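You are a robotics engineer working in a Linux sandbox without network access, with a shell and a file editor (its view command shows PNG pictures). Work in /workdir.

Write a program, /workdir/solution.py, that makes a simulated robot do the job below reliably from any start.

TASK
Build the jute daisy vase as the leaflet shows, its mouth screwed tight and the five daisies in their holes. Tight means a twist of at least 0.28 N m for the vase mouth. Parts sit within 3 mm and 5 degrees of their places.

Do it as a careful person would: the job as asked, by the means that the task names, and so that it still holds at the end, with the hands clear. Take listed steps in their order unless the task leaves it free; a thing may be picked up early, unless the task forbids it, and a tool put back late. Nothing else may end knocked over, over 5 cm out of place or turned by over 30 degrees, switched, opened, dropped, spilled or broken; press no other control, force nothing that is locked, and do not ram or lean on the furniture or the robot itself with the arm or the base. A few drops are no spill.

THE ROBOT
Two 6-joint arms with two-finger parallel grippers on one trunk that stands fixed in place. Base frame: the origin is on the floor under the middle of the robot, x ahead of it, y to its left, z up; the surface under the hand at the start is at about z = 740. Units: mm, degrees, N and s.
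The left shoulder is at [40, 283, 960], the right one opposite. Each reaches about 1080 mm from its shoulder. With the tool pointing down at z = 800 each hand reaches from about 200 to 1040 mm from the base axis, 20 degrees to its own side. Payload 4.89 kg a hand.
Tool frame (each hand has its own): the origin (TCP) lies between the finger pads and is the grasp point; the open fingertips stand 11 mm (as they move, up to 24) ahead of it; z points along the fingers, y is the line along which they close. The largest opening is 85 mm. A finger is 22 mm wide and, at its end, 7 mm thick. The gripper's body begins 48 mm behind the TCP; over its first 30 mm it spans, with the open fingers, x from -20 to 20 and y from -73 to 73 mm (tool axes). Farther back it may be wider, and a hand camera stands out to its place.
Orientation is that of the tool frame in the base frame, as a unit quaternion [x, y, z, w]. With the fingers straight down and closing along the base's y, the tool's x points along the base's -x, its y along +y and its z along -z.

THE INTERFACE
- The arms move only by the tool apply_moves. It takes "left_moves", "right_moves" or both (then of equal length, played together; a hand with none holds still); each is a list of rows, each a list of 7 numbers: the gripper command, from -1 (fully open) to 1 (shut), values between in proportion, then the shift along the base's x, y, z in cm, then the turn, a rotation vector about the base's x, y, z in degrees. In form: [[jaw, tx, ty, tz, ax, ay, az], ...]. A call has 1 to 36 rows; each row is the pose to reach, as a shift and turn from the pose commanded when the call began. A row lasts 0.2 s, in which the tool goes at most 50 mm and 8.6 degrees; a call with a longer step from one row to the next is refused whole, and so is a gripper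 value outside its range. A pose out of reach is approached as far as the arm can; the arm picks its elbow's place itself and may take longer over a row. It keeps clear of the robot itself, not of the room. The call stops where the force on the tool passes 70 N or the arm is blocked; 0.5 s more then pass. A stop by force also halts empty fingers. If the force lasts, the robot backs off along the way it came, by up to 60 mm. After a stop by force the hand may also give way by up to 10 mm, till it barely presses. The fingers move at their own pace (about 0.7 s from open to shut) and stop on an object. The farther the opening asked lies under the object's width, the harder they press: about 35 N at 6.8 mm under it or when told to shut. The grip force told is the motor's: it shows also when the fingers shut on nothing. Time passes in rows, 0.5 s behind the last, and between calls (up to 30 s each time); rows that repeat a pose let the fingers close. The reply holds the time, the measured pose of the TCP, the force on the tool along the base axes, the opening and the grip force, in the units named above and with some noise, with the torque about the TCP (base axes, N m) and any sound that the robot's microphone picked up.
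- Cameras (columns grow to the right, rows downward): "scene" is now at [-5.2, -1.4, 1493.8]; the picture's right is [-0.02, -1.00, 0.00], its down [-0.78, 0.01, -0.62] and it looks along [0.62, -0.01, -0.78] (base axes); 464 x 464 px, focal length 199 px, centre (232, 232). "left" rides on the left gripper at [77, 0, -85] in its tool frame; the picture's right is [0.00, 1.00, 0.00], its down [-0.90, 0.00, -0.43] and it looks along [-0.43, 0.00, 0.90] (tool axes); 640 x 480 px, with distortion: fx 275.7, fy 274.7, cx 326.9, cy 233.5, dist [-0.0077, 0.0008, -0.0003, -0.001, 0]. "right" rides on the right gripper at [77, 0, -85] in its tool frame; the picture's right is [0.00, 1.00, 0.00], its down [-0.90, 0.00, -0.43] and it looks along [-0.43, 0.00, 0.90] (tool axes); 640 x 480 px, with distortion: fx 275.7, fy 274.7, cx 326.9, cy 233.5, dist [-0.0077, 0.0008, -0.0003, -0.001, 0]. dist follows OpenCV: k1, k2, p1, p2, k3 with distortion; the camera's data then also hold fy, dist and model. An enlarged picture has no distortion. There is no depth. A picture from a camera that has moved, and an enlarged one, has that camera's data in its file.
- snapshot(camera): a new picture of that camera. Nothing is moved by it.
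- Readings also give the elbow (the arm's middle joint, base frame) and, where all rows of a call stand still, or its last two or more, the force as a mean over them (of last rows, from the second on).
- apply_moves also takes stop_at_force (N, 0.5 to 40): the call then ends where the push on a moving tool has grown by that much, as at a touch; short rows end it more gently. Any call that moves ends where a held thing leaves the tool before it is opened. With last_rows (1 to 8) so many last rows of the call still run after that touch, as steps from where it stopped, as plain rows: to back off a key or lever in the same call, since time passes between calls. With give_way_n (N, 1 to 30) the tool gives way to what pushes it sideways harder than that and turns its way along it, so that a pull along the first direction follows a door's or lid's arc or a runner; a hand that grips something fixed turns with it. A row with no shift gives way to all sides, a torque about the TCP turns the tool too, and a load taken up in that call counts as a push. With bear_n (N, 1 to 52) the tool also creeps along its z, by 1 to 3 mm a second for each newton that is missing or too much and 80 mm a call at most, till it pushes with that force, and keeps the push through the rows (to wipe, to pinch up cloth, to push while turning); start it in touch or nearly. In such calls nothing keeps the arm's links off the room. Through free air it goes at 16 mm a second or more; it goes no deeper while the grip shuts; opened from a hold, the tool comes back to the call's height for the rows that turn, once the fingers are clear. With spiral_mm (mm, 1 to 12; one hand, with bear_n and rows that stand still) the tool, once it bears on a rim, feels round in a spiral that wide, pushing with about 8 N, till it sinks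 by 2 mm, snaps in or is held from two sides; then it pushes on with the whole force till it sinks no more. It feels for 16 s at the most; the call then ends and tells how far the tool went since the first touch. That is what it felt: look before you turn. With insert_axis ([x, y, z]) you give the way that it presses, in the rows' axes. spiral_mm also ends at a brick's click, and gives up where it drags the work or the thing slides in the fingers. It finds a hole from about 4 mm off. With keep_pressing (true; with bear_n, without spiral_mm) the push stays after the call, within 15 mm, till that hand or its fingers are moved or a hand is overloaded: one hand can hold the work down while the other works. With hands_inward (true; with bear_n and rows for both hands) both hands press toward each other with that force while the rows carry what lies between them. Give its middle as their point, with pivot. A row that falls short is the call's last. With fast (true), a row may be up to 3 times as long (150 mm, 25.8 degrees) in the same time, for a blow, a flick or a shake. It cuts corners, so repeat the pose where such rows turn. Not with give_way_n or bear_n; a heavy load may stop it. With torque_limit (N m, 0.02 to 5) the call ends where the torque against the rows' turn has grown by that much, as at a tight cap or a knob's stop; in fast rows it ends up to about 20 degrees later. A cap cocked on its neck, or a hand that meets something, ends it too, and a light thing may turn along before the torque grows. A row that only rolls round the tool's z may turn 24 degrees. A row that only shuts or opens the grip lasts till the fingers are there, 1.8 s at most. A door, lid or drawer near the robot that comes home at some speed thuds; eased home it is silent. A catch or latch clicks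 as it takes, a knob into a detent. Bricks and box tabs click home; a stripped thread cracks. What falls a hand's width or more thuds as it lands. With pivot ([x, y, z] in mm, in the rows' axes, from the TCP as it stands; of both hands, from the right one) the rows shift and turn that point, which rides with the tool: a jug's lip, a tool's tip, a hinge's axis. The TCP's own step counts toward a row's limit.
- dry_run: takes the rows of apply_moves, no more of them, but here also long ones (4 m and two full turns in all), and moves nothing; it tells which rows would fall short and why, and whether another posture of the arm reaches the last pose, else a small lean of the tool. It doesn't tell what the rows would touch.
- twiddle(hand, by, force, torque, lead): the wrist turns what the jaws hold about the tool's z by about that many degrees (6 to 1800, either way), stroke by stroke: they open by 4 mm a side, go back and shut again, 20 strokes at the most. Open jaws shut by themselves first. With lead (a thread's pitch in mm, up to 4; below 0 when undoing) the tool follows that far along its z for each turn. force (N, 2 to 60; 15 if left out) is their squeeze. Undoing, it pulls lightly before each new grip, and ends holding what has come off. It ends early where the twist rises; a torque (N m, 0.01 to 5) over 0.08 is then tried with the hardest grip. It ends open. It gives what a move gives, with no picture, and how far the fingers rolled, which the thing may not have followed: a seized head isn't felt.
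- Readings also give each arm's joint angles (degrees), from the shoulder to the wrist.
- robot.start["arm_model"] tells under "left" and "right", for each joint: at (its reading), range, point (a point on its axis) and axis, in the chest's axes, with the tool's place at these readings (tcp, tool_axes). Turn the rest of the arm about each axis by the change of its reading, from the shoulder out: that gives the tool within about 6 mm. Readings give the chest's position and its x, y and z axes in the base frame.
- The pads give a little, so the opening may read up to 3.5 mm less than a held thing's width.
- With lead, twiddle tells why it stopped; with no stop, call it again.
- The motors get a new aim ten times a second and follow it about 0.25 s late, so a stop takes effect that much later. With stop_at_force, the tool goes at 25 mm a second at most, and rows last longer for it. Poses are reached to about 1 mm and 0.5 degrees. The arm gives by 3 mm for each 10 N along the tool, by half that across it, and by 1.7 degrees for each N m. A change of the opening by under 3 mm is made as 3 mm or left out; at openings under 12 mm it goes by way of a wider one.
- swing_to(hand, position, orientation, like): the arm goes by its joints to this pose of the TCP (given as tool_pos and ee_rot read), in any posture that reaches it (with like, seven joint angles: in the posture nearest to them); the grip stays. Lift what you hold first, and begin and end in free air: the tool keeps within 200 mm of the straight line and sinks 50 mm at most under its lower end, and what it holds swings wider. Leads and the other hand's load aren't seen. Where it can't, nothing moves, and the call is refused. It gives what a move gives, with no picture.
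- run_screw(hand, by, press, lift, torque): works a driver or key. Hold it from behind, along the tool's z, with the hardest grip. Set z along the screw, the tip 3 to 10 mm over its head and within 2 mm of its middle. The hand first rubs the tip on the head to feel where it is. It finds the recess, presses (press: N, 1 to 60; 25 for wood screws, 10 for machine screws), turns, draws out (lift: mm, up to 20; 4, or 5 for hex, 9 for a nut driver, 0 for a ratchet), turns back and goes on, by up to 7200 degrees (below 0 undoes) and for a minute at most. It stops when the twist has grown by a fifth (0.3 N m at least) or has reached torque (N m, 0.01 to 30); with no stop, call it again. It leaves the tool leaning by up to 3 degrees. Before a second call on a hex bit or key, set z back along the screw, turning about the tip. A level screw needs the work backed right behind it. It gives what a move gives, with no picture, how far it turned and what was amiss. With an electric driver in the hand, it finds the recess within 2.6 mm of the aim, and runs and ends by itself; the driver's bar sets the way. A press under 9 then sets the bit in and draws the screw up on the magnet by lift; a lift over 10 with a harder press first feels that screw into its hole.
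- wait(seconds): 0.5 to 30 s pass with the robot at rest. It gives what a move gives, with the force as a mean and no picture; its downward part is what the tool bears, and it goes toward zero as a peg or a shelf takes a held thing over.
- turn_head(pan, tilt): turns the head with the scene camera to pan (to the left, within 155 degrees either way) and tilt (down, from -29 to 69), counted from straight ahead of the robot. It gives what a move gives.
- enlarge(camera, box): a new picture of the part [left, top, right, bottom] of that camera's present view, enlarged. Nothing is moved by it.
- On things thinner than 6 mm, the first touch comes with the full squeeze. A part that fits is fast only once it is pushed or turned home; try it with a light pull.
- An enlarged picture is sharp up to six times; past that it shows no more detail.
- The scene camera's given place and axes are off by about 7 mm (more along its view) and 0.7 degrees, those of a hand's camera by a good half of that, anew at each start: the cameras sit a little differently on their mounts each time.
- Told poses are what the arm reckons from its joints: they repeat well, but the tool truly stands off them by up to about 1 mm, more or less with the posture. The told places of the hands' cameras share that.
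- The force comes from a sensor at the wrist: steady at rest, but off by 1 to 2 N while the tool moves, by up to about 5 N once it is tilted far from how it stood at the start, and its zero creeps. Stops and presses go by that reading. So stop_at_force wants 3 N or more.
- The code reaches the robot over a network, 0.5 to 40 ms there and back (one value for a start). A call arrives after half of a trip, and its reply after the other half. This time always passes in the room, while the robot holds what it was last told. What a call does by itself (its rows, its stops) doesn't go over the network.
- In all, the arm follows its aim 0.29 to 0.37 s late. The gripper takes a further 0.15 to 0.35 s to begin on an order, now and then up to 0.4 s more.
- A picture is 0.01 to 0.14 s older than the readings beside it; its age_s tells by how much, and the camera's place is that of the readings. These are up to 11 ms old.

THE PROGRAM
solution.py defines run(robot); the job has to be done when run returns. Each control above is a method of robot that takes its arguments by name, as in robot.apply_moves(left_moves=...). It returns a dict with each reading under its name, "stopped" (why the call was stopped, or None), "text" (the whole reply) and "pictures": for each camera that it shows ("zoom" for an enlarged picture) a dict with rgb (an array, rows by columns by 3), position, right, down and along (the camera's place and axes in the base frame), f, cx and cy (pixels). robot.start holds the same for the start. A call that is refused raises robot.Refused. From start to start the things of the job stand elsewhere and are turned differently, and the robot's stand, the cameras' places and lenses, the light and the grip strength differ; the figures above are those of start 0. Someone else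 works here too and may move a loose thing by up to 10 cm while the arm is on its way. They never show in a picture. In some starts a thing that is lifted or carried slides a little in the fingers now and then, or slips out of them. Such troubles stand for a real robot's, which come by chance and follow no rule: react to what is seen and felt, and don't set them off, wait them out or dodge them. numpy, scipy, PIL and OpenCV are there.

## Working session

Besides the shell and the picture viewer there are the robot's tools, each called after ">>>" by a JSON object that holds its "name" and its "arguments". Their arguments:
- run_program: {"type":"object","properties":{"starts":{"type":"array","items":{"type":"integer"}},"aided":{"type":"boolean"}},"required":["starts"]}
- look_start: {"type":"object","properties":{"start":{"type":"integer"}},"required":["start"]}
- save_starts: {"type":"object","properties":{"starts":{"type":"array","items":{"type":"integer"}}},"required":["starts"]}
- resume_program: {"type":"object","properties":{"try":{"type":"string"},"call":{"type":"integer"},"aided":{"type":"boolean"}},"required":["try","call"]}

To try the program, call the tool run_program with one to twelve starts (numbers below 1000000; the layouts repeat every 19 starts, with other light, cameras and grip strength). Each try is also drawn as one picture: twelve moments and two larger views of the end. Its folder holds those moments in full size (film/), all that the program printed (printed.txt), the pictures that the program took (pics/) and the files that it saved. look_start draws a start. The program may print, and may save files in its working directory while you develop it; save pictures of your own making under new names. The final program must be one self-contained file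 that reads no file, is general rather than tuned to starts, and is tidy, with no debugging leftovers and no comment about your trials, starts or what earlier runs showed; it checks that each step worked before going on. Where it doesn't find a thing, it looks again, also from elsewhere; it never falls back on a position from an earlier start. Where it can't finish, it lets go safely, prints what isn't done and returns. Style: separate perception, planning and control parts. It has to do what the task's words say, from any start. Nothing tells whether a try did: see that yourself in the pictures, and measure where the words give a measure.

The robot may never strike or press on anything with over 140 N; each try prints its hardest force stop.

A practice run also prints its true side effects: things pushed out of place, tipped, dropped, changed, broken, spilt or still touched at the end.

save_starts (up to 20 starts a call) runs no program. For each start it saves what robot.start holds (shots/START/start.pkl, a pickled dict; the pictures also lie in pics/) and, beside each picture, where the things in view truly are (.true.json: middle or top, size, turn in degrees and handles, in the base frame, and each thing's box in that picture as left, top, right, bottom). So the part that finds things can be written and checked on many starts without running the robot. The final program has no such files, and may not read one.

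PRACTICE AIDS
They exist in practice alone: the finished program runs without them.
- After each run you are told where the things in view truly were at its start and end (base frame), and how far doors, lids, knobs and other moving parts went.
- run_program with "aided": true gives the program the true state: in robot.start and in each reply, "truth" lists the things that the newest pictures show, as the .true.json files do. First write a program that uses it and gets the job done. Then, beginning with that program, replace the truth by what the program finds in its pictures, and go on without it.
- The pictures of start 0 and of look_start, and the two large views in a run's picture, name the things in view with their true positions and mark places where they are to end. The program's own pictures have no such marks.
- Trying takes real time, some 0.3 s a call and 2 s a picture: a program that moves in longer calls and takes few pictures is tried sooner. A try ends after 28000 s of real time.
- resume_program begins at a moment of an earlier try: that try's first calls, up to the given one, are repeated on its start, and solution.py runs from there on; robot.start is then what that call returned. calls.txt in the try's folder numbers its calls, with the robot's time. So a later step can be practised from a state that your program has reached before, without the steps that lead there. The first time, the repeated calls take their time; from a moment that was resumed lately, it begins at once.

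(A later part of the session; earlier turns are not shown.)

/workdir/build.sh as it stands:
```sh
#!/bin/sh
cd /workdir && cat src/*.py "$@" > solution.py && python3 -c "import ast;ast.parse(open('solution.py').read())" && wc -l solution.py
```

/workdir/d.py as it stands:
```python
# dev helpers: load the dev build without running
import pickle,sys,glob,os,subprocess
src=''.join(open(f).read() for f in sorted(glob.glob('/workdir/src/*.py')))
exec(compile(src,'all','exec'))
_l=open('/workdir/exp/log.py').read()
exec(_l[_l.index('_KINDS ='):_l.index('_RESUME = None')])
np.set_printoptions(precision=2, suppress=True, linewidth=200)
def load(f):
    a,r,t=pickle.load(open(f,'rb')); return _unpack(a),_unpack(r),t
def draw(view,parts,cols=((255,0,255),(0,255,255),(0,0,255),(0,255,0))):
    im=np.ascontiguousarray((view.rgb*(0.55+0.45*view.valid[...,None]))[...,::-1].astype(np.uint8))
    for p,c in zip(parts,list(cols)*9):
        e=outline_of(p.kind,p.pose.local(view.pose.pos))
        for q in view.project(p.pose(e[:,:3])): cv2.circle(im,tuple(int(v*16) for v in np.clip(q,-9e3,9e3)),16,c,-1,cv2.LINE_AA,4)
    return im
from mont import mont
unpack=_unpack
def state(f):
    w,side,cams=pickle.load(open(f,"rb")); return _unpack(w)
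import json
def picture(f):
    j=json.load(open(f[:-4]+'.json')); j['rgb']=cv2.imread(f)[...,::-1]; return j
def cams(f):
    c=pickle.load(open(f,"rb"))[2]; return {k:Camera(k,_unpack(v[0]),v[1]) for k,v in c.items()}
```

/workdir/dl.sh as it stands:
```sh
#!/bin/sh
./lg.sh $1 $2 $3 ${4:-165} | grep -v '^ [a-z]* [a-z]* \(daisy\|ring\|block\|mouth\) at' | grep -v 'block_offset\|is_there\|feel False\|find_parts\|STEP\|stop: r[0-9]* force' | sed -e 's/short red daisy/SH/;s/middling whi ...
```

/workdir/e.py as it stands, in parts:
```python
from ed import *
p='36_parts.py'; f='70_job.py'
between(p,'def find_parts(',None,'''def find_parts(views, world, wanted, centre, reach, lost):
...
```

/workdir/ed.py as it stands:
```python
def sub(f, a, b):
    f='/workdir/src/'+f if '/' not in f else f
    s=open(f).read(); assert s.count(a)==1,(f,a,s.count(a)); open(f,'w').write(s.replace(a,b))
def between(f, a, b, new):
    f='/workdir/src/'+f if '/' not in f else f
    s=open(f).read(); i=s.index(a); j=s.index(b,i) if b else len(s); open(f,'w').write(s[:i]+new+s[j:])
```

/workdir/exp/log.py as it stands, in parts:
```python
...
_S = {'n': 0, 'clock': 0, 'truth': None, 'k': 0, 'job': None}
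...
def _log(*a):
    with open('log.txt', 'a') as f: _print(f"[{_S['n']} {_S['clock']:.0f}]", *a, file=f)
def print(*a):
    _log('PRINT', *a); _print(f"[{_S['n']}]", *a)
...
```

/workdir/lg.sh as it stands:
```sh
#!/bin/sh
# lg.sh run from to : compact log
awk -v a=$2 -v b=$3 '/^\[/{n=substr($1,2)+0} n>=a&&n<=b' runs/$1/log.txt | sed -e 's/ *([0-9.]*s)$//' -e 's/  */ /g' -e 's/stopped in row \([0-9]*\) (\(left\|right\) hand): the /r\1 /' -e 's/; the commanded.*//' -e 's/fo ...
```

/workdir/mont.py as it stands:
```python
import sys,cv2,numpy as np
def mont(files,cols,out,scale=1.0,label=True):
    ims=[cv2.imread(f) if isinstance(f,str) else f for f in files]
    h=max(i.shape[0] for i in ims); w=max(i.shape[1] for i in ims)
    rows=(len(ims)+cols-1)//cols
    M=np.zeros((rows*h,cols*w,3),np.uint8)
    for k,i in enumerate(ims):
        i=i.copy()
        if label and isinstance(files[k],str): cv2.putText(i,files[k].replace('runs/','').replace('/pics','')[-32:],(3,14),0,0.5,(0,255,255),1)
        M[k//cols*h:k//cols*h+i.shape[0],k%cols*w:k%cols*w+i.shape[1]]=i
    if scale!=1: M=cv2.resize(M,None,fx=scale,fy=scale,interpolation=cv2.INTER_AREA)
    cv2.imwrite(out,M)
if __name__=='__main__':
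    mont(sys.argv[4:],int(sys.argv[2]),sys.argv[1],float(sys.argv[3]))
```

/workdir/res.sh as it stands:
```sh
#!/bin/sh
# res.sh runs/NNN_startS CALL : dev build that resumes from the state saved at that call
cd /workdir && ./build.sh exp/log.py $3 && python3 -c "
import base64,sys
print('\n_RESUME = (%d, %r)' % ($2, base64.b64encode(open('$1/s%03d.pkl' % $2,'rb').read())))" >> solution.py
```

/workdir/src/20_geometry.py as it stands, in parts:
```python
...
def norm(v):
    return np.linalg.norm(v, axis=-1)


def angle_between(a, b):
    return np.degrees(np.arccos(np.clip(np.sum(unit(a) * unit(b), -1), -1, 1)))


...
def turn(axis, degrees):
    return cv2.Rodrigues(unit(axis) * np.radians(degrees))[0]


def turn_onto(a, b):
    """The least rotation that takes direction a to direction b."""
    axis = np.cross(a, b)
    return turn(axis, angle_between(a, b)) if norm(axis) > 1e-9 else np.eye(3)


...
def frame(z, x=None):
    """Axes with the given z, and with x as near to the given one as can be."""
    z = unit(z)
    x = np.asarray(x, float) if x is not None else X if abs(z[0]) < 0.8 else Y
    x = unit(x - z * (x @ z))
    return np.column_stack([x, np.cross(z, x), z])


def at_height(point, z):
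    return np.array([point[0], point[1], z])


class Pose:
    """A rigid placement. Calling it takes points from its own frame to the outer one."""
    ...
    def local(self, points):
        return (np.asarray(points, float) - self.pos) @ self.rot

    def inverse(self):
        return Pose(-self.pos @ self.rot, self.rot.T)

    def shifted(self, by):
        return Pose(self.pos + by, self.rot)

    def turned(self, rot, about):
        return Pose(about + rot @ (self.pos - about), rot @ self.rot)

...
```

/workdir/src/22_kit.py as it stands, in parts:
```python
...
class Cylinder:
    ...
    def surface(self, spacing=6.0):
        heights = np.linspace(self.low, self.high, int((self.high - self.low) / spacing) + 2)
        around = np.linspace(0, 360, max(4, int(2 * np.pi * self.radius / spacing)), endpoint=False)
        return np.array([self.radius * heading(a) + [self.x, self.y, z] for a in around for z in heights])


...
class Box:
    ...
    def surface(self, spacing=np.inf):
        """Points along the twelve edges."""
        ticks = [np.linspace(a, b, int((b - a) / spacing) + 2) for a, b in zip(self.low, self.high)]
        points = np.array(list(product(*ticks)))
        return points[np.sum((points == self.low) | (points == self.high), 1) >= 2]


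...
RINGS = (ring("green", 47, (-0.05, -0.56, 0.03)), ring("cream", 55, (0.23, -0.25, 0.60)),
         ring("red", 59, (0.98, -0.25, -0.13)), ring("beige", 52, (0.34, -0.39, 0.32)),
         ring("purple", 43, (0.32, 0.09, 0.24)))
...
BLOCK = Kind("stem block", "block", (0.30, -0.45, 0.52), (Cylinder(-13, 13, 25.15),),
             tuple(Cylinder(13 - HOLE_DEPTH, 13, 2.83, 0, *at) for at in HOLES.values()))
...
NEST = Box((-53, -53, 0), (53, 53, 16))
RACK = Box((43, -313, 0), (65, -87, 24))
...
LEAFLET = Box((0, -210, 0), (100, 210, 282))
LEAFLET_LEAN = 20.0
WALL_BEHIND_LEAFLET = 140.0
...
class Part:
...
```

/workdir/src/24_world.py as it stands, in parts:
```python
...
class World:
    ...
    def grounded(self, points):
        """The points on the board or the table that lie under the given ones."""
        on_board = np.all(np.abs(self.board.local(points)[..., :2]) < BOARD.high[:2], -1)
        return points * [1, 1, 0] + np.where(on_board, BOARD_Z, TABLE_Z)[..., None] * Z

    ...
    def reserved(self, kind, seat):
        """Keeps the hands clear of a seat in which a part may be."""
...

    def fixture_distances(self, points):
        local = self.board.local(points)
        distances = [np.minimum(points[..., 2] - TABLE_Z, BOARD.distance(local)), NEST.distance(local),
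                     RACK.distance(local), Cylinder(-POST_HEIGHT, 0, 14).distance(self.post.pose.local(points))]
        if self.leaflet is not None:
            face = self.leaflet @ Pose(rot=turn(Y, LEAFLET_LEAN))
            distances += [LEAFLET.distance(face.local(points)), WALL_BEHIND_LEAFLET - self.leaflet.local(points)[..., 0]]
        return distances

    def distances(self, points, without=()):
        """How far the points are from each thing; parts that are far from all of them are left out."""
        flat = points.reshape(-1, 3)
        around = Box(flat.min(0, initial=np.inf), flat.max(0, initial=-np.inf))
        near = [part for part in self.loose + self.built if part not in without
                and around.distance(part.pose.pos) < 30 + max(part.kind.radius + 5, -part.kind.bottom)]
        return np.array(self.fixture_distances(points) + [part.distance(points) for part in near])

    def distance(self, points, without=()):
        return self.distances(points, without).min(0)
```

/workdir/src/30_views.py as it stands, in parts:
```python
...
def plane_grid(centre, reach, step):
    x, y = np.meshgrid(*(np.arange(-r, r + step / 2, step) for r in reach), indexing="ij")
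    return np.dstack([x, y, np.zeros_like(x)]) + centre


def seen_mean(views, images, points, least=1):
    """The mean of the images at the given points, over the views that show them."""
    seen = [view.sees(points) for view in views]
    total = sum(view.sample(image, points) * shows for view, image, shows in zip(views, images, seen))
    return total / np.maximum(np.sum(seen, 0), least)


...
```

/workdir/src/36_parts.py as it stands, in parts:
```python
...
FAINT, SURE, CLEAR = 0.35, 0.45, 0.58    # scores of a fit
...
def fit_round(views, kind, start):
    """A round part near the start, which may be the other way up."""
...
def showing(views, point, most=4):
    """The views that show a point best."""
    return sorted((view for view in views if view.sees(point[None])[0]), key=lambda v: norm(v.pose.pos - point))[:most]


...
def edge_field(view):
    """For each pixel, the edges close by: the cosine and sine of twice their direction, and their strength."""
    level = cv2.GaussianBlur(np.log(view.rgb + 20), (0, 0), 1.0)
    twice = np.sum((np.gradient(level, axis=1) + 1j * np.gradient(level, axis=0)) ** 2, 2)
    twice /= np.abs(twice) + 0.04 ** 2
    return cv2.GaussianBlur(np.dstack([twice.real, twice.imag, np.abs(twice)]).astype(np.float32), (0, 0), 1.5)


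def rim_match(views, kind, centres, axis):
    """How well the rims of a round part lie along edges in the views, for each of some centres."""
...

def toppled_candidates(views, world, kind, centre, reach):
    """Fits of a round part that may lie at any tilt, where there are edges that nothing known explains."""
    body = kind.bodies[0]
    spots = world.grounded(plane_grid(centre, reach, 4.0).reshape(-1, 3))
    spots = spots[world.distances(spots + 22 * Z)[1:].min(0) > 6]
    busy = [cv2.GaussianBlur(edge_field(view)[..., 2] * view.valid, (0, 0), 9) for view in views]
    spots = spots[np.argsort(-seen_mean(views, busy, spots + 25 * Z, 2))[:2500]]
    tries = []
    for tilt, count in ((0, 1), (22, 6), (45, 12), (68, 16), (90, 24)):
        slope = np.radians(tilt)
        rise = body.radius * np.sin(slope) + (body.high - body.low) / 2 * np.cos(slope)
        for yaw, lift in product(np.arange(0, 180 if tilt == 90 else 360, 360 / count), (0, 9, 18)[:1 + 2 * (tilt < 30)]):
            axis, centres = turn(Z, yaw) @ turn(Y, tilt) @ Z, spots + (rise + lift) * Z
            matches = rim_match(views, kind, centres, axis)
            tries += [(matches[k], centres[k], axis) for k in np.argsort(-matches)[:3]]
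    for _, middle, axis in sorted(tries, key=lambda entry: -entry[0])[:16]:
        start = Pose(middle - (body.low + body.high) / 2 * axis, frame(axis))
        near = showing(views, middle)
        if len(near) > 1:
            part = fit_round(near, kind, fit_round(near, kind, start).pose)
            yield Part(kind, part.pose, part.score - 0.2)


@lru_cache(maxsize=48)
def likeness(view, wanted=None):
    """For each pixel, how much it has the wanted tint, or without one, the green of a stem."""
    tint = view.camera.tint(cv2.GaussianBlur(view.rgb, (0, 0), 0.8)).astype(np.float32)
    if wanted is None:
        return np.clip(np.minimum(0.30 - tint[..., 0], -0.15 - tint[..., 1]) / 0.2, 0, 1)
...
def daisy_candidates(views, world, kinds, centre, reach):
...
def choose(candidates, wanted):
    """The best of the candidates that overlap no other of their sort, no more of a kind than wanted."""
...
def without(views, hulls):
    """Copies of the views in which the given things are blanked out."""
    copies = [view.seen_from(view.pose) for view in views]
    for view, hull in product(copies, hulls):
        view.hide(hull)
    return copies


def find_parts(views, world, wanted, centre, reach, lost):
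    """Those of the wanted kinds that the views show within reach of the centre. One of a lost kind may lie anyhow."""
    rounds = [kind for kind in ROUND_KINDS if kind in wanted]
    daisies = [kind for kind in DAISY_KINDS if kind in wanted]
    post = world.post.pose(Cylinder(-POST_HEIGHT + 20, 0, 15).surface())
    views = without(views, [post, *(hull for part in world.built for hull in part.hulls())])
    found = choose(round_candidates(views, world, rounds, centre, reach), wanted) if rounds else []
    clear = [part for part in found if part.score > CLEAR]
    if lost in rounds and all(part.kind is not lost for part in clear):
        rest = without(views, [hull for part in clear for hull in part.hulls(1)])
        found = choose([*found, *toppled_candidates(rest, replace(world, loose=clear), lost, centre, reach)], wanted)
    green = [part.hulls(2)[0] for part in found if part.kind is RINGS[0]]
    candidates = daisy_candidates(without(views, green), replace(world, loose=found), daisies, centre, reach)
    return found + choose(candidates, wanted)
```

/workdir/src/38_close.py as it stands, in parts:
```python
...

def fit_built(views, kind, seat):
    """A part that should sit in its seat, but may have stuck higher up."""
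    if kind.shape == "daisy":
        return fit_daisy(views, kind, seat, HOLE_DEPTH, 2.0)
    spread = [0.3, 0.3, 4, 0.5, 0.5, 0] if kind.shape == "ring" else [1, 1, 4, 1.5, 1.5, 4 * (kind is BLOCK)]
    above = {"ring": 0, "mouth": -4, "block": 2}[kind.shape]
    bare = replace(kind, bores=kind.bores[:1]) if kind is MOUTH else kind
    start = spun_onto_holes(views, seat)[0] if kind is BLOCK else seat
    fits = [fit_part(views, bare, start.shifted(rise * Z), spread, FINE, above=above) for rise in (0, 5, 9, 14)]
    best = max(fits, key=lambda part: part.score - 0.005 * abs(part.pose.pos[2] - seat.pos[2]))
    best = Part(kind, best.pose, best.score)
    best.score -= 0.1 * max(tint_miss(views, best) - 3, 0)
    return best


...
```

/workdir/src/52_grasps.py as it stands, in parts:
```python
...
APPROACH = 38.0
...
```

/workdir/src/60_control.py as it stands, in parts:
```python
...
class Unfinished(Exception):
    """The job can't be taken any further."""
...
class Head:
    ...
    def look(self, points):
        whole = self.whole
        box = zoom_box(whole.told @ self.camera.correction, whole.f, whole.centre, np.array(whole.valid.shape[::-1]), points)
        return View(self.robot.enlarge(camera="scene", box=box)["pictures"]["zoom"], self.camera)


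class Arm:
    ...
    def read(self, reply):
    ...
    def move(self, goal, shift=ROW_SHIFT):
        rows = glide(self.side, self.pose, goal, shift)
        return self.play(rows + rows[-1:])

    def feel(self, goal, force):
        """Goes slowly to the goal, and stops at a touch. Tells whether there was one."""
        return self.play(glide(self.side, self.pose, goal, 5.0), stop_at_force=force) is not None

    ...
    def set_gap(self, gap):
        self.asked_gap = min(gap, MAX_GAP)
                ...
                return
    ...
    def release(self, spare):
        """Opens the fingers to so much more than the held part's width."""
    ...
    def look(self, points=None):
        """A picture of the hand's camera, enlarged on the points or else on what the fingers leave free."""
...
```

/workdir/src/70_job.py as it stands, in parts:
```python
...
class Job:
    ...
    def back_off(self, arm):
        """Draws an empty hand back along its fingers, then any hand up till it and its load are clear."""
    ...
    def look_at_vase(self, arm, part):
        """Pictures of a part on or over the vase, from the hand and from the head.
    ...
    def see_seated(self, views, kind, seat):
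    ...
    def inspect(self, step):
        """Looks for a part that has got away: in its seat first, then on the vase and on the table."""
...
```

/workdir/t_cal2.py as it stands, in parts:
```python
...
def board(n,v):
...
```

View /workdir/runs/031_start9/film.png

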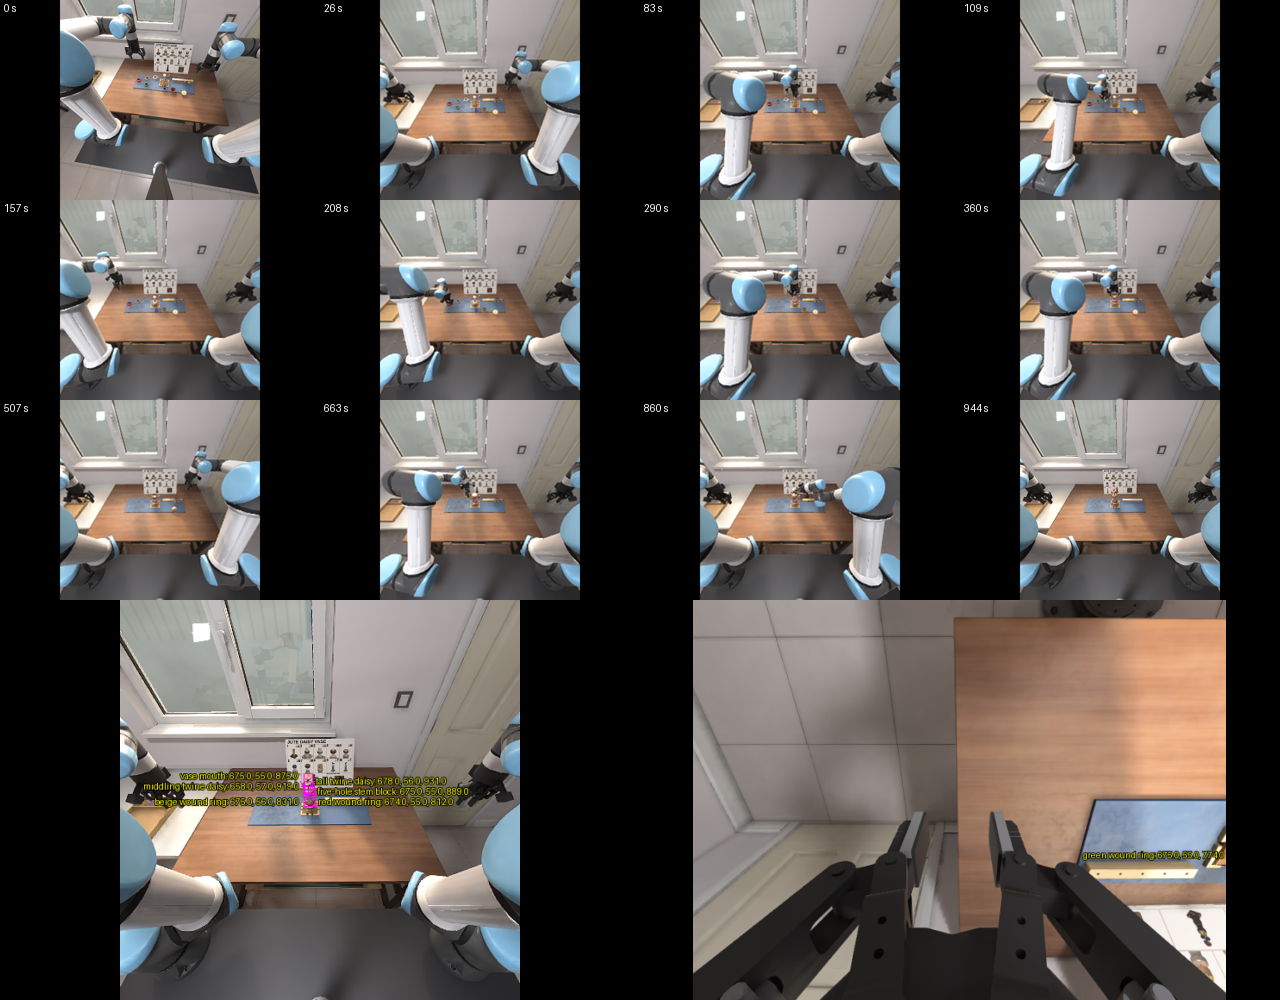

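```bash
cd /workdir && export OMP_NUM_THREADS=1 && ls runs/031_start9/*find_parts* runs/028*/*find_parts* runs/029*/*find_parts* runs/027_start9/*find_parts* && cat > t.py <<'E'
from d import *
import time
f=sorted(glob.glob('runs/031_start9/*find_parts*'))[0]
a,r,t=load(f)
views,world=a[0],a[1]
print(world.leaflet.pos, a[3:], [ (p.kind.name,p.pose.pos,round(p.score,2)) for p in r])
ims=[draw(v,r) for v in views]
mont(ims,4,'v.png') if False else None
import inspect; print(inspect.signature(mont))
rows=[np.hstack([cv2.resize(i,(400,300)) for i in ims[k:k+4]]) for k in (0,4)]
cv2.imwrite('v.png',np.vstack(rows))
E
python3 t.py
```

```text
runs/027_start9/d022_find_parts1.pkl
runs/027_start9/d135_find_parts21.pkl
runs/027_start9/d152_find_parts22.pkl
runs/027_start9/d169_find_parts23.pkl
runs/027_start9/d186_find_parts24.pkl
runs/027_start9/d203_find_parts25.pkl
runs/027_start9/d220_find_parts26.pkl
runs/027_start9/d237_find_parts27.pkl
runs/027_start9/d254_find_parts28.pkl
runs/027_start9/d271_find_parts29.pkl
runs/027_start9/d288_find_parts30.pkl
runs/028_start0/d022_find_parts1.pkl
runs/028_start1/d022_find_parts1.pkl
runs/028_start1/d054_find_parts4.pkl
runs/028_start1/d071_find_parts5.pkl
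runs/028_start1/d122_find_parts11.pkl
runs/028_start3/d022_find_parts1.pkl
runs/029_start0/d022_find_parts1.pkl
runs/029_start3/d022_find_parts1.pkl
runs/029_start3/d069_find_parts6.pkl
runs/031_start9/d291_find_parts3.pkl
runs/031_start9/d308_find_parts4.pkl
[867.76  -6.87 740.  ] [array([650.08,  54.92, 749.  ]), [245, 500], Kind(name='stem block', shape='block', tint=(0.3, -0.45, 0.52), bodies=(Cylinder(low=-13, high=13, radius=25.15, bevel=0.0, x=0.0, y=0.0),), bores=(Cylinder(low=-9.0, high=13, radius=2.83, bevel=0, x=0, y=0), Cylinder(low=-9.0, high=13, radius=2.83, bevel=0, x=19.2, y=0), Cylinder(low=-9.0, high=13, radius=2.83, bevel=0, x=-19.2, y=0), Cylinder(low=-9.0, high=13, radius=2.83, bevel=0, x=0, y=19.2), Cylinder(low=-9.0, high=13, radius=2.83, bevel=0, x=0, y=-19.2)))] [('stem block', array([863.47,  42.93, 763.03]), np.float64(0.43)), ('tall pink daisy', array([780.32,   9.72, 769.54]), np.float64(0.79)), ('middling white daisy', array([ 697.93, -215.89,  763.44]), np.float64(0.73)), ('middling white daisy', array([ 702.6 , -171.08,  763.56]), np.float64(0.7)), ('short red daisy', array([ 764.42, -201.71,  762.76]), np.float64(0.67)), ('short red daisy', array([761.38,  79.18, 763.03]), np.float64(0.67))]
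(files, cols, out, scale=1.0, label=True)
```

View /workdir/v.png

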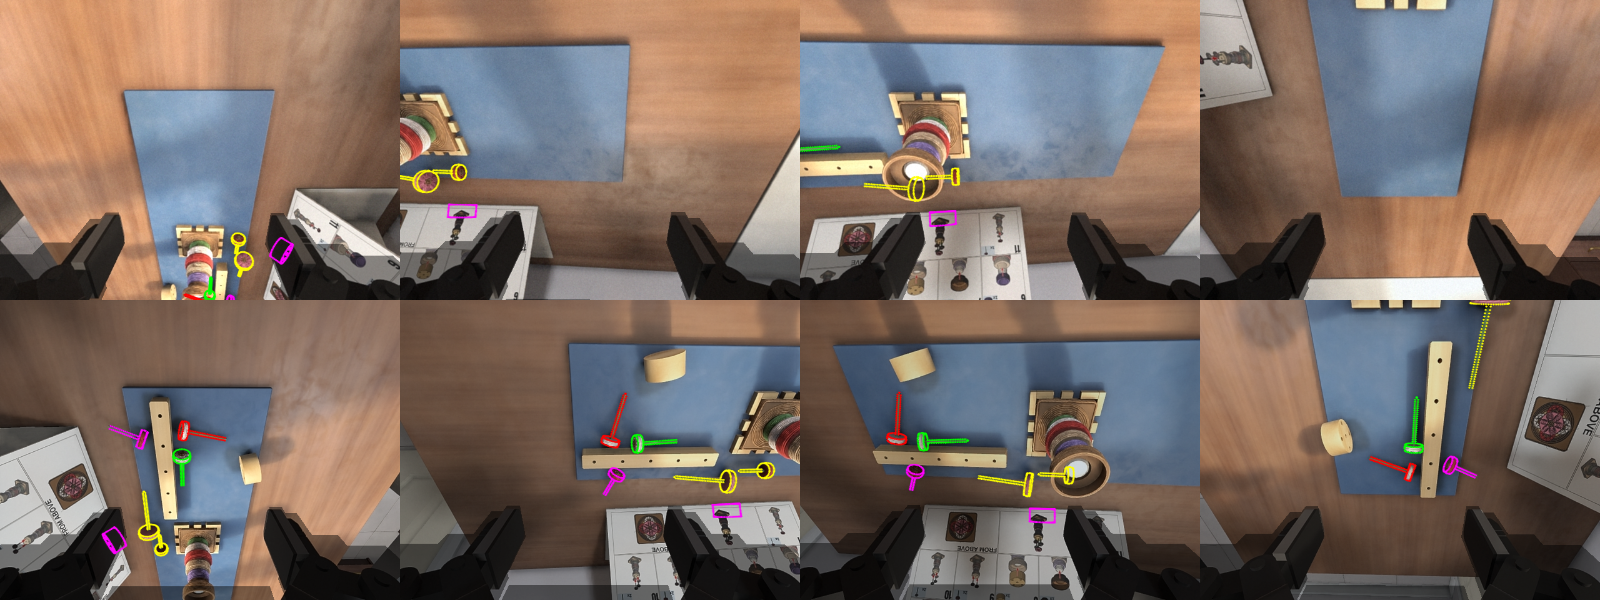

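```bash
cd /workdir && export OMP_NUM_THREADS=1 && python3 - <<'E'
from ed import *
f='36_parts.py'
between(f,'def toppled_candidates(','@lru_cache(maxsize=48)','''def toppled_candidates(views, world, kind, centre, reach):
    """Fits of a round part that may lie at any tilt, where there are edges that nothing known explains."""
    body = kind.bodies[0]
    views = without(views, [hull for part in world.loose for hull in part.hulls(1)])
    bare = without(views, world.fixture_hulls())
    spots = world.grounded(plane_grid(centre, reach, 4.0).reshape(-1, 3))
    spots = spots[world.distances(spots + 22 * Z)[1:].min(0) > 6]
    busy = [cv2.GaussianBlur(edge_field(view)[..., 2] * view.valid, (0, 0), 12) for view in bare]
    spots = spots[np.argsort(-seen_mean(views, busy, spots + 25 * Z, 2))[:3000]]
    tries = []
    for tilt, count in ((0, 1), (22, 6), (45, 12), (68, 16), (90, 24)):
        slope = np.radians(tilt)
        rise = body.radius * np.sin(slope) + (body.high - body.low) / 2 * np.cos(slope)
        for yaw, lift in product(np.arange(0, 180 if tilt == 90 else 360, 360 / count), (0, 9, 18)[:1 + 2 * (tilt < 30)]):
            axis, centres = turn(Z, yaw) @ turn(Y, tilt) @ Z, spots + (rise + lift) * Z
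            matches = rim_match(views, kind, centres, axis)
            tries += [(matches[k], centres[k], axis) for k in np.argsort(-matches)[:12]]
    tried = []
    for _, middle, axis in sorted(tries, key=lambda entry: -entry[0]):
        near = showing(views, middle)
        if len(tried) < 24 and len(near) > 1 and sum(norm(middle - other) < 30 for other in tried) < 4:
            tried.append(middle)
            start = Pose(middle - (body.low + body.high) / 2 * axis, frame(axis))
            part = fit_round(near, kind, fit_round(near, kind, start).pose)
            yield Part(kind, part.pose, part.score - 0.2)


''')
between(f,'    clear = [part for part in found if part.score > CLEAR]','\n\n\n' ,'''    green = [part.hulls(2)[0] for part in found if part.kind is RINGS[0]]
    found += choose(daisy_candidates(without(views, green), replace(world, loose=found), daisies, centre, reach), wanted)
    clear = [part for part in found if part.score > CLEAR]
    if lost in rounds and all(part.kind is not lost for part in clear):
        found = choose([*found, *toppled_candidates(views, replace(world, loose=clear), lost, centre, reach)], wanted)
    return found''') if False else None
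s=open('src/36_parts.py').read(); i=s.index('    clear = [part for part in found if part.score > CLEAR]')
open('src/36_parts.py','w').write(s[:i]+'''    green = [part.hulls(2)[0] for part in found if part.kind is RINGS[0]]
    found += choose(daisy_candidates(without(views, green), replace(world, loose=found), daisies, centre, reach), wanted)
    clear = [part for part in found if part.score > CLEAR]
    if lost in rounds and all(part.kind is not lost for part in clear):
        found = choose([*found, *toppled_candidates(views, replace(world, loose=clear), lost, centre, reach)], wanted)
    return found


''')
f='24_world.py'
sub(f,'''    def fixture_distances(self, points):
''','''    def leaflet_face(self):
        return self.leaflet @ Pose(rot=turn(Y, LEAFLET_LEAN))

    def fixture_hulls(self):
        hulls = [self.board(box.surface()) for box in (NEST, RACK)]
        return hulls if self.leaflet is None else [*hulls, self.leaflet_face()(LEAFLET.surface(30))]

    def fixture_distances(self, points):
''')
sub(f,'''            face = self.leaflet @ Pose(rot=turn(Y, LEAFLET_LEAN))
            distances += [LEAFLET.distance(face.local(points)), WALL_BEHIND_LEAFLET - self.leaflet.local(points)[..., 0]]
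''','''            distances += [LEAFLET.distance(self.leaflet_face().local(points)),
                          WALL_BEHIND_LEAFLET - self.leaflet.local(points)[..., 0]]
''')
E
cat > t.py <<'E'
from d import *
import d,time
cases=[('031_start9/d291_find_parts3',BLOCK),('028_start1/d054_find_parts4',BLOCK),('028_start1/d122_find_parts11',BLOCK),('027_start9/d135_find_parts21',RINGS[3]),('027_start9/d152_find_parts22',RINGS[3]),('029_start3/d069_find_parts6',None)]
orig=toppled_candidates
def spy(*a):
    t=time.time(); r=list(orig(*a)); print('   toppled %.1fs'%(time.time()-t),[(np.round(p.pose.pos[:2]).astype(int).tolist(),round(p.score,2)) for p in r]); return r
d.toppled_candidates=spy
for f,k in cases:
    a,r,t=load('runs/'+f+'.pkl')
    k=k or a[5]
    r=d.find_parts(*a[:5],k)
    w={'stem':'five','vase':'vase m'}.get(k.name.split()[0],k.name.split()[0])
    print(f,k.name,[(p.pose.pos,round(angle_between(p.pose.axis,Z)),round(p.score,2)) for p in r if p.kind is k],[(x['centre'],x['tilt']) for x in t if x['name'].startswith(w)])
E
python3 t.py
```

```text
   toppled 16.7s [([698, -136], np.float64(0.05)), ([702, -129], np.float64(0.01)), ([701, -127], np.float64(0.04)), ([700, -134], np.float64(0.0)), ([697, -116], np.float64(0.08)), ([587, -152], np.float64(0.66)), ([587, -152], np.float64(0.66)), ([587, -152], np.float64(0.66)), ([702, -108], np.float64(0.2)), ([702, -100], np.float64(0.13)), ([702, -98], np.float64(0.16)), ([587, -152], np.float64(0.66)), ([593, 52], np.float64(0.14)), ([587, 66], np.float64(0.15)), ([591, 36], np.float64(0.14)), ([592, 49], np.float64(0.13)), ([563, 127], np.float64(0.1)), ([561, 122], np.float64(-0.05)), ([561, 132], np.float64(-0.01)), ([563, 116], np.float64(-0.0)), ([839, 91], np.float64(0.3)), ([839, 101], np.float64(0.25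)), ([840, 89], np.float64(0.31)), ([701, -81], np.float64(0.05))]
031_start9/d291_find_parts3 stem block [(array([ 586.97, -151.66,  773.4 ]), 90, np.float64(0.66))] [([586.0, -151.0, 774.0], 90)]
   toppled 16.6s [([577, 135], np.float64(0.63)), ([808, -113], np.float64(0.09)), ([811, -72], np.float64(0.16)), ([808, -79], np.float64(0.08)), ([811, -94], np.float64(0.19)), ([809, -108], np.float64(0.07)), ([808, -152], np.float64(0.08)), ([805, -76], np.float64(0.09)), ([808, -145], np.float64(0.08)), ([577, 135], np.float64(0.64)), ([737, 453], np.float64(0.16)), ([739, 454], np.float64(0.16)), ([577, 135], np.float64(0.64)), ([739, 454], np.float64(0.15)), ([737, 441], np.float64(0.11)), ([577, 135], np.float64(0.62)), ([810, -116], np.float64(0.04)), ([640, 21], np.float64(-0.06)), ([638, 25], np.float64(-0.05)), ([808, -151], np.float64(0.09)), ([808, -151], np.float64(0.09)), ([809, -224], np.float64(0.08)), ([808, -216], np.float64(0.12)), ([643, 20], np.float64(0.03))]
028_start1/d054_find_parts4 stem block [(array([577.03, 134.96, 763.53]), 90, np.float64(0.64))] [([578.0, 135.0, 765.0], 90)]
028_start1/d122_find_parts11 stem block [(array([573.63, 135.17, 751.95]), 1, np.float64(0.9))] [([574.0, 135.0, 753.0], 0)]
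   toppled 16.6s [([715, 130], np.float64(0.65)), ([715, 130], np.float64(0.65)), ([704, -150], np.float64(0.73)), ([702, -144], np.float64(0.74)), ([702, -140], np.float64(0.74)), ([689, -138], np.float64(0.16)), ([688, -121], np.float64(0.11)), ([688, -118], np.float64(0.1)), ([715, 130], np.float64(0.65)), ([715, 130], np.float64(0.65)), ([704, -92], np.float64(0.09)), ([703, -103], np.float64(0.09)), ([758, -134], np.float64(0.15)), ([765, -164], np.float64(0.37)), ([756, -122], np.float64(0.19)), ([754, -115], np.float64(0.12)), ([756, -123], np.float64(0.18)), ([765, -165], np.float64(0.37)), ([583, 360], np.float64(0.03)), ([583, 357], np.float64(0.01)), ([568, 128], np.float64(0.12)), ([583, 357], np.float64(0.02)), ([565, 329], np.float64(0.23)), ([565, 131], np.float64(0.11))]
027_start9/d135_find_parts21 beige ring [(array([ 701.99, -143.87,  780.16]), 60, np.float64(0.74))] [([714.0, 130.0, 775.0], 90)]
   toppled 15.4s [([687, -111], np.float64(0.47)), ([688, -114], np.float64(0.57)), ([684, -123], np.float64(0.55)), ([687, -110], np.float64(0.47)), ([555, 74], np.float64(0.17)), ([686, -88], np.float64(0.11)), ([549, 47], np.float64(0.16)), ([558, 75], np.float64(0.19)), ([555, 70], np.float64(0.18)), ([677, -133], np.float64(0.1)), ([545, 326], np.float64(0.22)), ([545, 324], np.float64(0.22)), ([682, -138], np.float64(0.03)), ([202, 255], np.float64(0.39)), ([201, 249], np.float64(0.41)), ([200, 247], np.float64(0.41)), ([675, -181], np.float64(0.18)), ([678, -172], np.float64(0.19)), ([202, 241], np.float64(0.36)), ([573, -7], np.float64(0.03)), ([577, -2], np.float64(0.07)), ([677, -180], np.float64(0.25)), ([523, -171], np.float64(0.16)), ([571, -2], np.float64(0.21))]
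027_start9/d152_find_parts22 beige ring [(array([ 688.06, -114.25,  774.14]), 54, np.float64(0.57))] [([714.0, 130.0, 775.0], 90)]
   toppled 14.7s [([452, -47], np.float64(0.41)), ([452, -47], np.float64(0.41)), ([773, -62], np.float64(0.37)), ([709, -173], np.float64(0.17)), ([709, -172], np.float64(0.16)), ([710, -183], np.float64(0.15)), ([709, -183], np.float64(0.15)), ([775, -60], np.float64(0.32)), ([770, -55], np.float64(0.19)), ([759, -136], np.float64(0.08)), ([750, -89], np.float64(0.23)), ([710, -204], np.float64(0.16)), ([761, -124], np.float64(0.14)), ([762, -120], np.float64(0.09)), ([751, -172], np.float64(0.1)), ([751, -171], np.float64(0.09)), ([758, -141], np.float64(0.09)), ([452, -47], np.float64(0.4)), ([452, -47], np.float64(0.4)), ([710, -322], np.float64(0.09)), ([710, -322], np.float64(0.09)), ([710, -220], np.float64(0.04)), ([710, -219], np.float64(0.04)), ([711, -234], np.float64(0.06))]
029_start3/d069_find_parts6 stem block [(array([452.42, -46.71, 752.52]), 1, np.float64(0.56))] [([452.0, -47.0, 753.0], 180)]
```

```bash
cd /workdir && export OMP_NUM_THREADS=1 && python3 - <<'E'
from ed import *
f='36_parts.py'
sub(f,'''    views = without(views, [hull for part in world.loose for hull in part.hulls(1)])
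    bare = without(views, world.fixture_hulls())
''','''    bare = without(views, world.fixture_hulls() + [hull for part in world.loose for hull in part.hulls(1)])
''')
E
sed -i 's/round(p.score,2)) for p in r\])/float(round(p.score,2))) for p in r if p.score>0.25])/' t.py; python3 t.py
```

```text
   toppled 15.1s [([587, -152], 0.66), ([587, -152], 0.66), ([587, -152], 0.66), ([587, -152], 0.66), ([839, 91], 0.3), ([840, 89], 0.31), ([840, 102], 0.31)]
031_start9/d291_find_parts3 stem block [(array([ 586.97, -151.66,  773.4 ]), 90, np.float64(0.66))] [([586.0, -151.0, 774.0], 90)]
   toppled 16.4s [([577, 135], 0.63), ([577, 135], 0.64), ([577, 135], 0.64), ([577, 135], 0.62)]
028_start1/d054_find_parts4 stem block [(array([577.03, 134.96, 763.53]), 90, np.float64(0.64))] [([578.0, 135.0, 765.0], 90)]
028_start1/d122_find_parts11 stem block [(array([573.63, 135.17, 751.95]), 1, np.float64(0.9))] [([574.0, 135.0, 753.0], 0)]
   toppled 14.6s [([715, 130], 0.65), ([715, 130], 0.65), ([703, -128], 0.33), ([703, -123], 0.3), ([702, -119], 0.27), ([715, 130], 0.65), ([715, 130], 0.65), ([708, -101], 0.26), ([763, -52], 0.32), ([760, -54], 0.32), ([762, -61], 0.33), ([760, -48], 0.29), ([764, -87], 0.27)]
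027_start9/d135_find_parts21 beige ring [(array([715.  , 129.53, 773.72]), 90, np.float64(0.65))] [([714.0, 130.0, 775.0], 90)]
   toppled 14.4s [([693, -105], 0.39), ([694, -108], 0.36), ([686, -114], 0.27), ([202, 255], 0.39), ([201, 249], 0.41), ([200, 247], 0.41), ([202, 241], 0.36), ([279, -265], 0.38), ([285, 215], 0.56), ([280, 271], 0.5), ([286, 265], 0.46)]
027_start9/d152_find_parts22 beige ring [(array([284.95, 215.17, 769.75]), 59, np.float64(0.56))] [([714.0, 130.0, 775.0], 90)]
   toppled 17.2s [([452, -47], 0.41), ([452, -47], 0.41), ([452, -47], 0.4), ([452, -47], 0.4)]
029_start3/d069_find_parts6 stem block [(array([452.42, -46.71, 752.52]), 1, np.float64(0.56))] [([452.0, -47.0, 753.0], 180)]
```

```bash
cd /workdir && grep -H 'fit_built.*daisy' runs/026*/log.txt runs/027*/log.txt runs/03*/log.txt | sed -e 's/  */ /g' -e 's/runs.//;s/.log.txt:/ /;s/fit_built //;s/\[ /[/g;s/ \]/]/g;s/ at \[[^]]*\]//;s/ yaw [-0-9.]*//;s/ ([0-9.]*s)//' | grep -v 'score 0.[012]' | grep tall | cut -c1-170; grep -h 'fit_built.*daisy' runs/026*/log.txt runs/027*/log.txt runs/03*/log.txt | grep -v 'score 0.[012]' | sed -e 's/.*fit_built \([a-z]*\) .*true tilt \([0-9]*\).*/\1 \2/' | sort | uniq -c; cat shots/0/pics/*scene.true.json | head -c 1200
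```

```text
026_start0 [847 1460] tall pink daisy tilt 0.3 score 0.49 err [0.86 0.1 -0.25] true tilt 3 off [0.78 -2.4 -0.75]
027_start1 [593 898] tall pink daisy tilt 0.3 score 0.59 err [0.44 0.11 0.49] true tilt 0 off [0.14 0.95 -0.01]
027_start10 [470 773] tall pink daisy tilt 2.8 score 0.62 err [0.62 0.34 -0.12] true tilt 5 off [4.71 4.51 -0.67]
027_start6 [489 818] tall pink daisy tilt 3.7 score 0.63 err [-0.67 -0.38 0.25] true tilt 0 off [-1.26 -0.01 -0.35]
027_start8 [535 853] tall pink daisy tilt 0.9 score 0.66 err [-1.97 -2. 0.34] true tilt 0 off [-0.56 -0.36 -0.16]
030_start11 [425 662] tall pink daisy tilt 3.4 score 0.61 err [-0.79 -2.31 -0.67] true tilt 4 off [4.85 -2.72 -1.26]
030_start13 [458 751] tall pink daisy tilt 1.6 score 0.62 err [-0.61 2.19 0.22] true tilt 3 off [-0.43 4.33 -0.3]
030_start16 [390 633] tall pink daisy tilt 6.1 score 0.53 err [0.08 4.11 -0.13] true tilt 3 off [4.7 -2.32 -0.9]
030_start17 [446 736] tall pink daisy tilt 2.8 score 0.57 err [0.28 1.34 -1.29] true tilt 4 off [4.48 4.21 -1.84]
031_start9 [537 940] tall pink daisy tilt 5.4 score 0.39 err [-4.19 -2.02 -5.24] true tilt 3 off [3.35 -0.63 -5.95]
      1 middling 0
      1 middling 2
     11 middling 3
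      5 middling 4
      6 middling 5
      8 short 0
      2 short 1
      5 short 2
     11 short 3
      2 short 4
      3 tall 0
      4 tall 3
      2 tall 4
      1 tall 5
{"time_s": 0.0, "things": [{"name": "green wound ring", "centre": [570.0, 66.0, 758.0], "size": [47.0, 47.0, 19.0], "yaw": -9.0, "tilt": 0, "foot_top_z": [749.0, 768.0], "box": [210, 230, 220, 239]}, {"name": "cream wound ring", "centre": [702.0, 185.0, 758.0], "size": [55.0, 55.0, 19.0], "yaw": 89.0, "tilt": 0, "foot_top_z": [749.0, 768.0], "box": [187, 210, 198, 220]}, {"name": "red wound ring", "centre": [595.0, 287.0, 758.0], "size": [59.0, 59.0, 19.0], "yaw": -134.0, "tilt": 0, "foot_top_z": [749.0, 768.0], "box": [162, 226, 176, 237]}, {"name": "beige wound ring", "centre": [769.0, 263.0, 758.0], "size": [52.0, 52.0, 19.0], "yaw": -133.0, "tilt": 0, "foot_top_z": [749.0, 768.0], "box": [174, 202, 184, 210]}, {"name": "purple wound ring", "centre": [750.0, 343.0, 758.0], "size": [43.0, 43.0, 19.0], "yaw": -89.0, "tilt": 0, "foot_top_z": [749.0, 768.0], "box": [159, 205, 168, 213]}, {"name": "five-hole stem block", "centre": [570.0, -192.0, 762.0], "size": [50.0, 50.0, 26.0], "yaw": -164.0, "tilt": 0, "foot_top_z": [749.0, 775.0], "box": [264, 227, 276, 239]}, {"name": "short twine daisy", "centre": [743.0, -329.0, 749.0], "size": [29.0, 29.0, 57.0], "yaw": 133.0, "tilt": 75, "
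```

```bash
cd /workdir; grep STEP runs/030_start16/log.txt | tail -6; grep STEP runs/030_start13/log.txt | tail -6; ./dl.sh 030_start16 362 391 200; cat > exp/x_lean.py <<'E'

def _tt(job, arm, kind, seat, tag):
    job.head.look(seat([[0, 0, 0], [30, 30, -80], [-30, -30, 20]]))
    w = kind.name.split()[0]
    t = min((t for t in _S['truth'] if t['name'].startswith(w)), key=lambda t: norm(np.array(t['centre']) - seat.pos))
    b = [t for t in _S['truth'] if t['name'].startswith('five')]
    _log('LEAN', tag, 'tilt', t['tilt'], 'centre', t['centre'], 'block', b and (b[0]['centre'], b[0]['tilt']), 'F', arm.force, 'gap', arm.gap)
_rel = Arm.release
def _plant(s, arm, seat):
    kind = arm.held.kind; width = 2 * kind.radius
    Arm.release = lambda *a: None
    ok = _plant0(s, arm, seat)
    Arm.release = _rel
    if not ok: return False
    grip = arm.held.pose
    for k in range(9):
        _tt(s, arm, kind, seat, f'{k} held')
        arm.held = None
        if k % 3 == 0:
            arm.set_gap(width + 7)
        else:
            if k % 3 == 2: arm.move(Pose(arm.aim + 1.0 * Z, arm.pose.rot))
            arm.set_gap(width - 2.5); _tt(s, arm, kind, seat, f'{k} w-2.5')
            arm.set_gap(width + 1); _tt(s, arm, kind, seat, f'{k} w+1')
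            arm.set_gap(width + 7)
        _tt(s, arm, kind, seat, f'{k} open')
        arm.set_gap(width + 18)
        with s.world.reserved(kind, seat) as part:
            s.back_off(arm)
            seen = s.see_seated(s.look_at_vase(arm, part), kind, seat)
        pivot = seat((kind.bottom + 11) * Z)
        pose = seat.turned(turn_onto(Z, at_height(seen.pose.pos, seat.pos[2]) - pivot), pivot)
        tool = pose @ grip.inverse()
        arm.move(tool @ Pose(-APPROACH * Z)); arm.feel(tool, 7.0)
        arm.grip(width, kind.pinch); arm.held = Part(kind, grip)
        tool = seat @ grip.inverse()
        arm.move(tool.shifted(3 * Z), 2.0)
        arm.feel(tool.shifted(-5 * Z), 4.0)
    arm.release(7)
    raise Unfinished('experiment over')
_plant0 = Job.plant
Job.plant = _plant
E
```

```text
[229 399] STEP short red daisy
[259 443] STEP short red daisy
[287 480] STEP middling white daisy
[316 526] STEP middling white daisy
[331 561] STEP middling white daisy
[362 598] STEP tall pink daisy
[305 528] STEP short red daisy
[320 560] STEP short red daisy
[348 596] STEP middling white daisy
[377 640] STEP middling white daisy
[405 674] STEP tall pink daisy
[421 707] STEP tall pink daisy
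[362 598] fit_built MI at [605.33 5.76 953.34] tilt 2.0 score 0.55 err [-1.66 -0.04 -0.64] tt 5 off [0.49 -0.44 -1.16]
[362 598] pm TA side -1 builds True slant 60 lean 22 w 42.0 cost 3.5
[366 604] refit TA at [717.61 -89.4 770.07] tilt 73.5 score 0.78 err [1.04 -0.05 -0.3] tt 73 moved 7.8
[366 604] pm TA side -1 builds True slant 70 lean 19 w 42.0 cost 4.4
[372 613] grip True gap 32.8 of 42.0 squeeze 7.9
[376 620] fhd TA at [625.46 6.22 1066.25] tilt 0.9 score 0.84 err [0.43 0.93 0.25] tt 0 slid [0.46 -1.1 0.41] turned [0.04 -0.8 -0.12]
[378 623] feel True left [0.57 -0.32 50.25] F [1.5 0.2 0.5] gap 32.8 sq 7.8
[380 623] fhd TA at [624.2 5.65 1055.84] tilt 0.3 score 0.83 err [0.44 0.63 -0.16] tt 1 slid [-0.04 0.32 -0.28] turned [0.08 -0.11 -0.22]
[386 630] feel True left [-0.59 -0.07 4.24] F [1.2 1.3 1.7] gap 32.8 sq 8.9
[390 633] fit_built TA at [628.74 3.9 977.6] tilt 6.1 score 0.53 err [0.08 4.11 -0.13] tt 3 off [4.7 -2.32 -0.9]
[390 633] PRINT The vase is built.
```

```bash
cd /workdir && ./res.sh runs/030_start16 362 exp/x_lean.py
```

```text
2321 solution.py
```

>>> {"name": "resume_program", "arguments": {"try": "030_start16", "call": 362, "aided": true}}

```text
start 16: the program ran to its end; ended at 784 s after 176 calls; force stops 0; side effects: none; picture: runs/032_start16/film.png
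truly, at the start (base frame, mm): green wound ring middle [677.0, 307.0, 758.0], turned 123.0 degrees; cream wound ring middle [679.0, 92.0, 758.0], turned -102.0 degrees; red wound ring middle [585.0, 275.0, 758.0], turned -90.0 degrees; beige wound ring middle [665.0, 205.0, 758.0], turned -90.0 degrees; purple wound ring middle [530.0, 123.0, 758.0], turned 110.0 degrees; five-hole stem block middle [569.0, -175.0, 762.0], turned 84.0 degrees; short twine daisy middle [734.0, -285.0, 754.0], turned 147.0 degrees; short twine daisy middle [734.0, -20.0, 754.0], turned 60.0 degrees; middling twine daisy middle [667.0, -74.0, 758.0], turned 134.0 degrees; middling twine daisy middle [661.0, -336.0, 753.0], turned 45.0 degrees; tall twine daisy middle [740.0, -129.0, 757.0], turned -159.0 degrees; vase mouth middle [551.0, -89.0, 764.0], turned -176.0 degrees; vase foot middle [625.0, 5.0, 812.0], turned -90.0 degrees; project board middle [625.0, 5.0, 756.0], turned -90.0 degrees
truly, at the end (base frame, mm): green wound ring middle [625.0, 5.0, 774.0], turned 87.0 degrees; cream wound ring middle [626.0, 6.0, 793.0], turned -117.0 degrees; red wound ring middle [626.0, 5.0, 812.0], turned -116.0 degrees; beige wound ring middle [626.0, 5.0, 831.0], turned -122.0 degrees; purple wound ring middle [626.0, 5.0, 850.0], turned 88.0 degrees; five-hole stem block middle [625.0, 6.0, 889.0], turned 93.0 degrees; short twine daisy middle [624.0, 26.0, 908.0], turned -2.0 degrees; short twine daisy middle [625.0, -13.0, 908.0], turned 163.0 degrees; middling twine daisy middle [605.0, 7.0, 919.0], turned 137.0 degrees; middling twine daisy middle [645.0, 9.0, 919.0], turned 168.0 degrees; tall twine daisy middle [623.0, 7.0, 931.0], turned 142.0 degrees; vase mouth middle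 [625.0, 5.0, 875.0], turned 115.0 degrees
[537] Stopped, as experiment over. Not built in: tall pink daisy.
```

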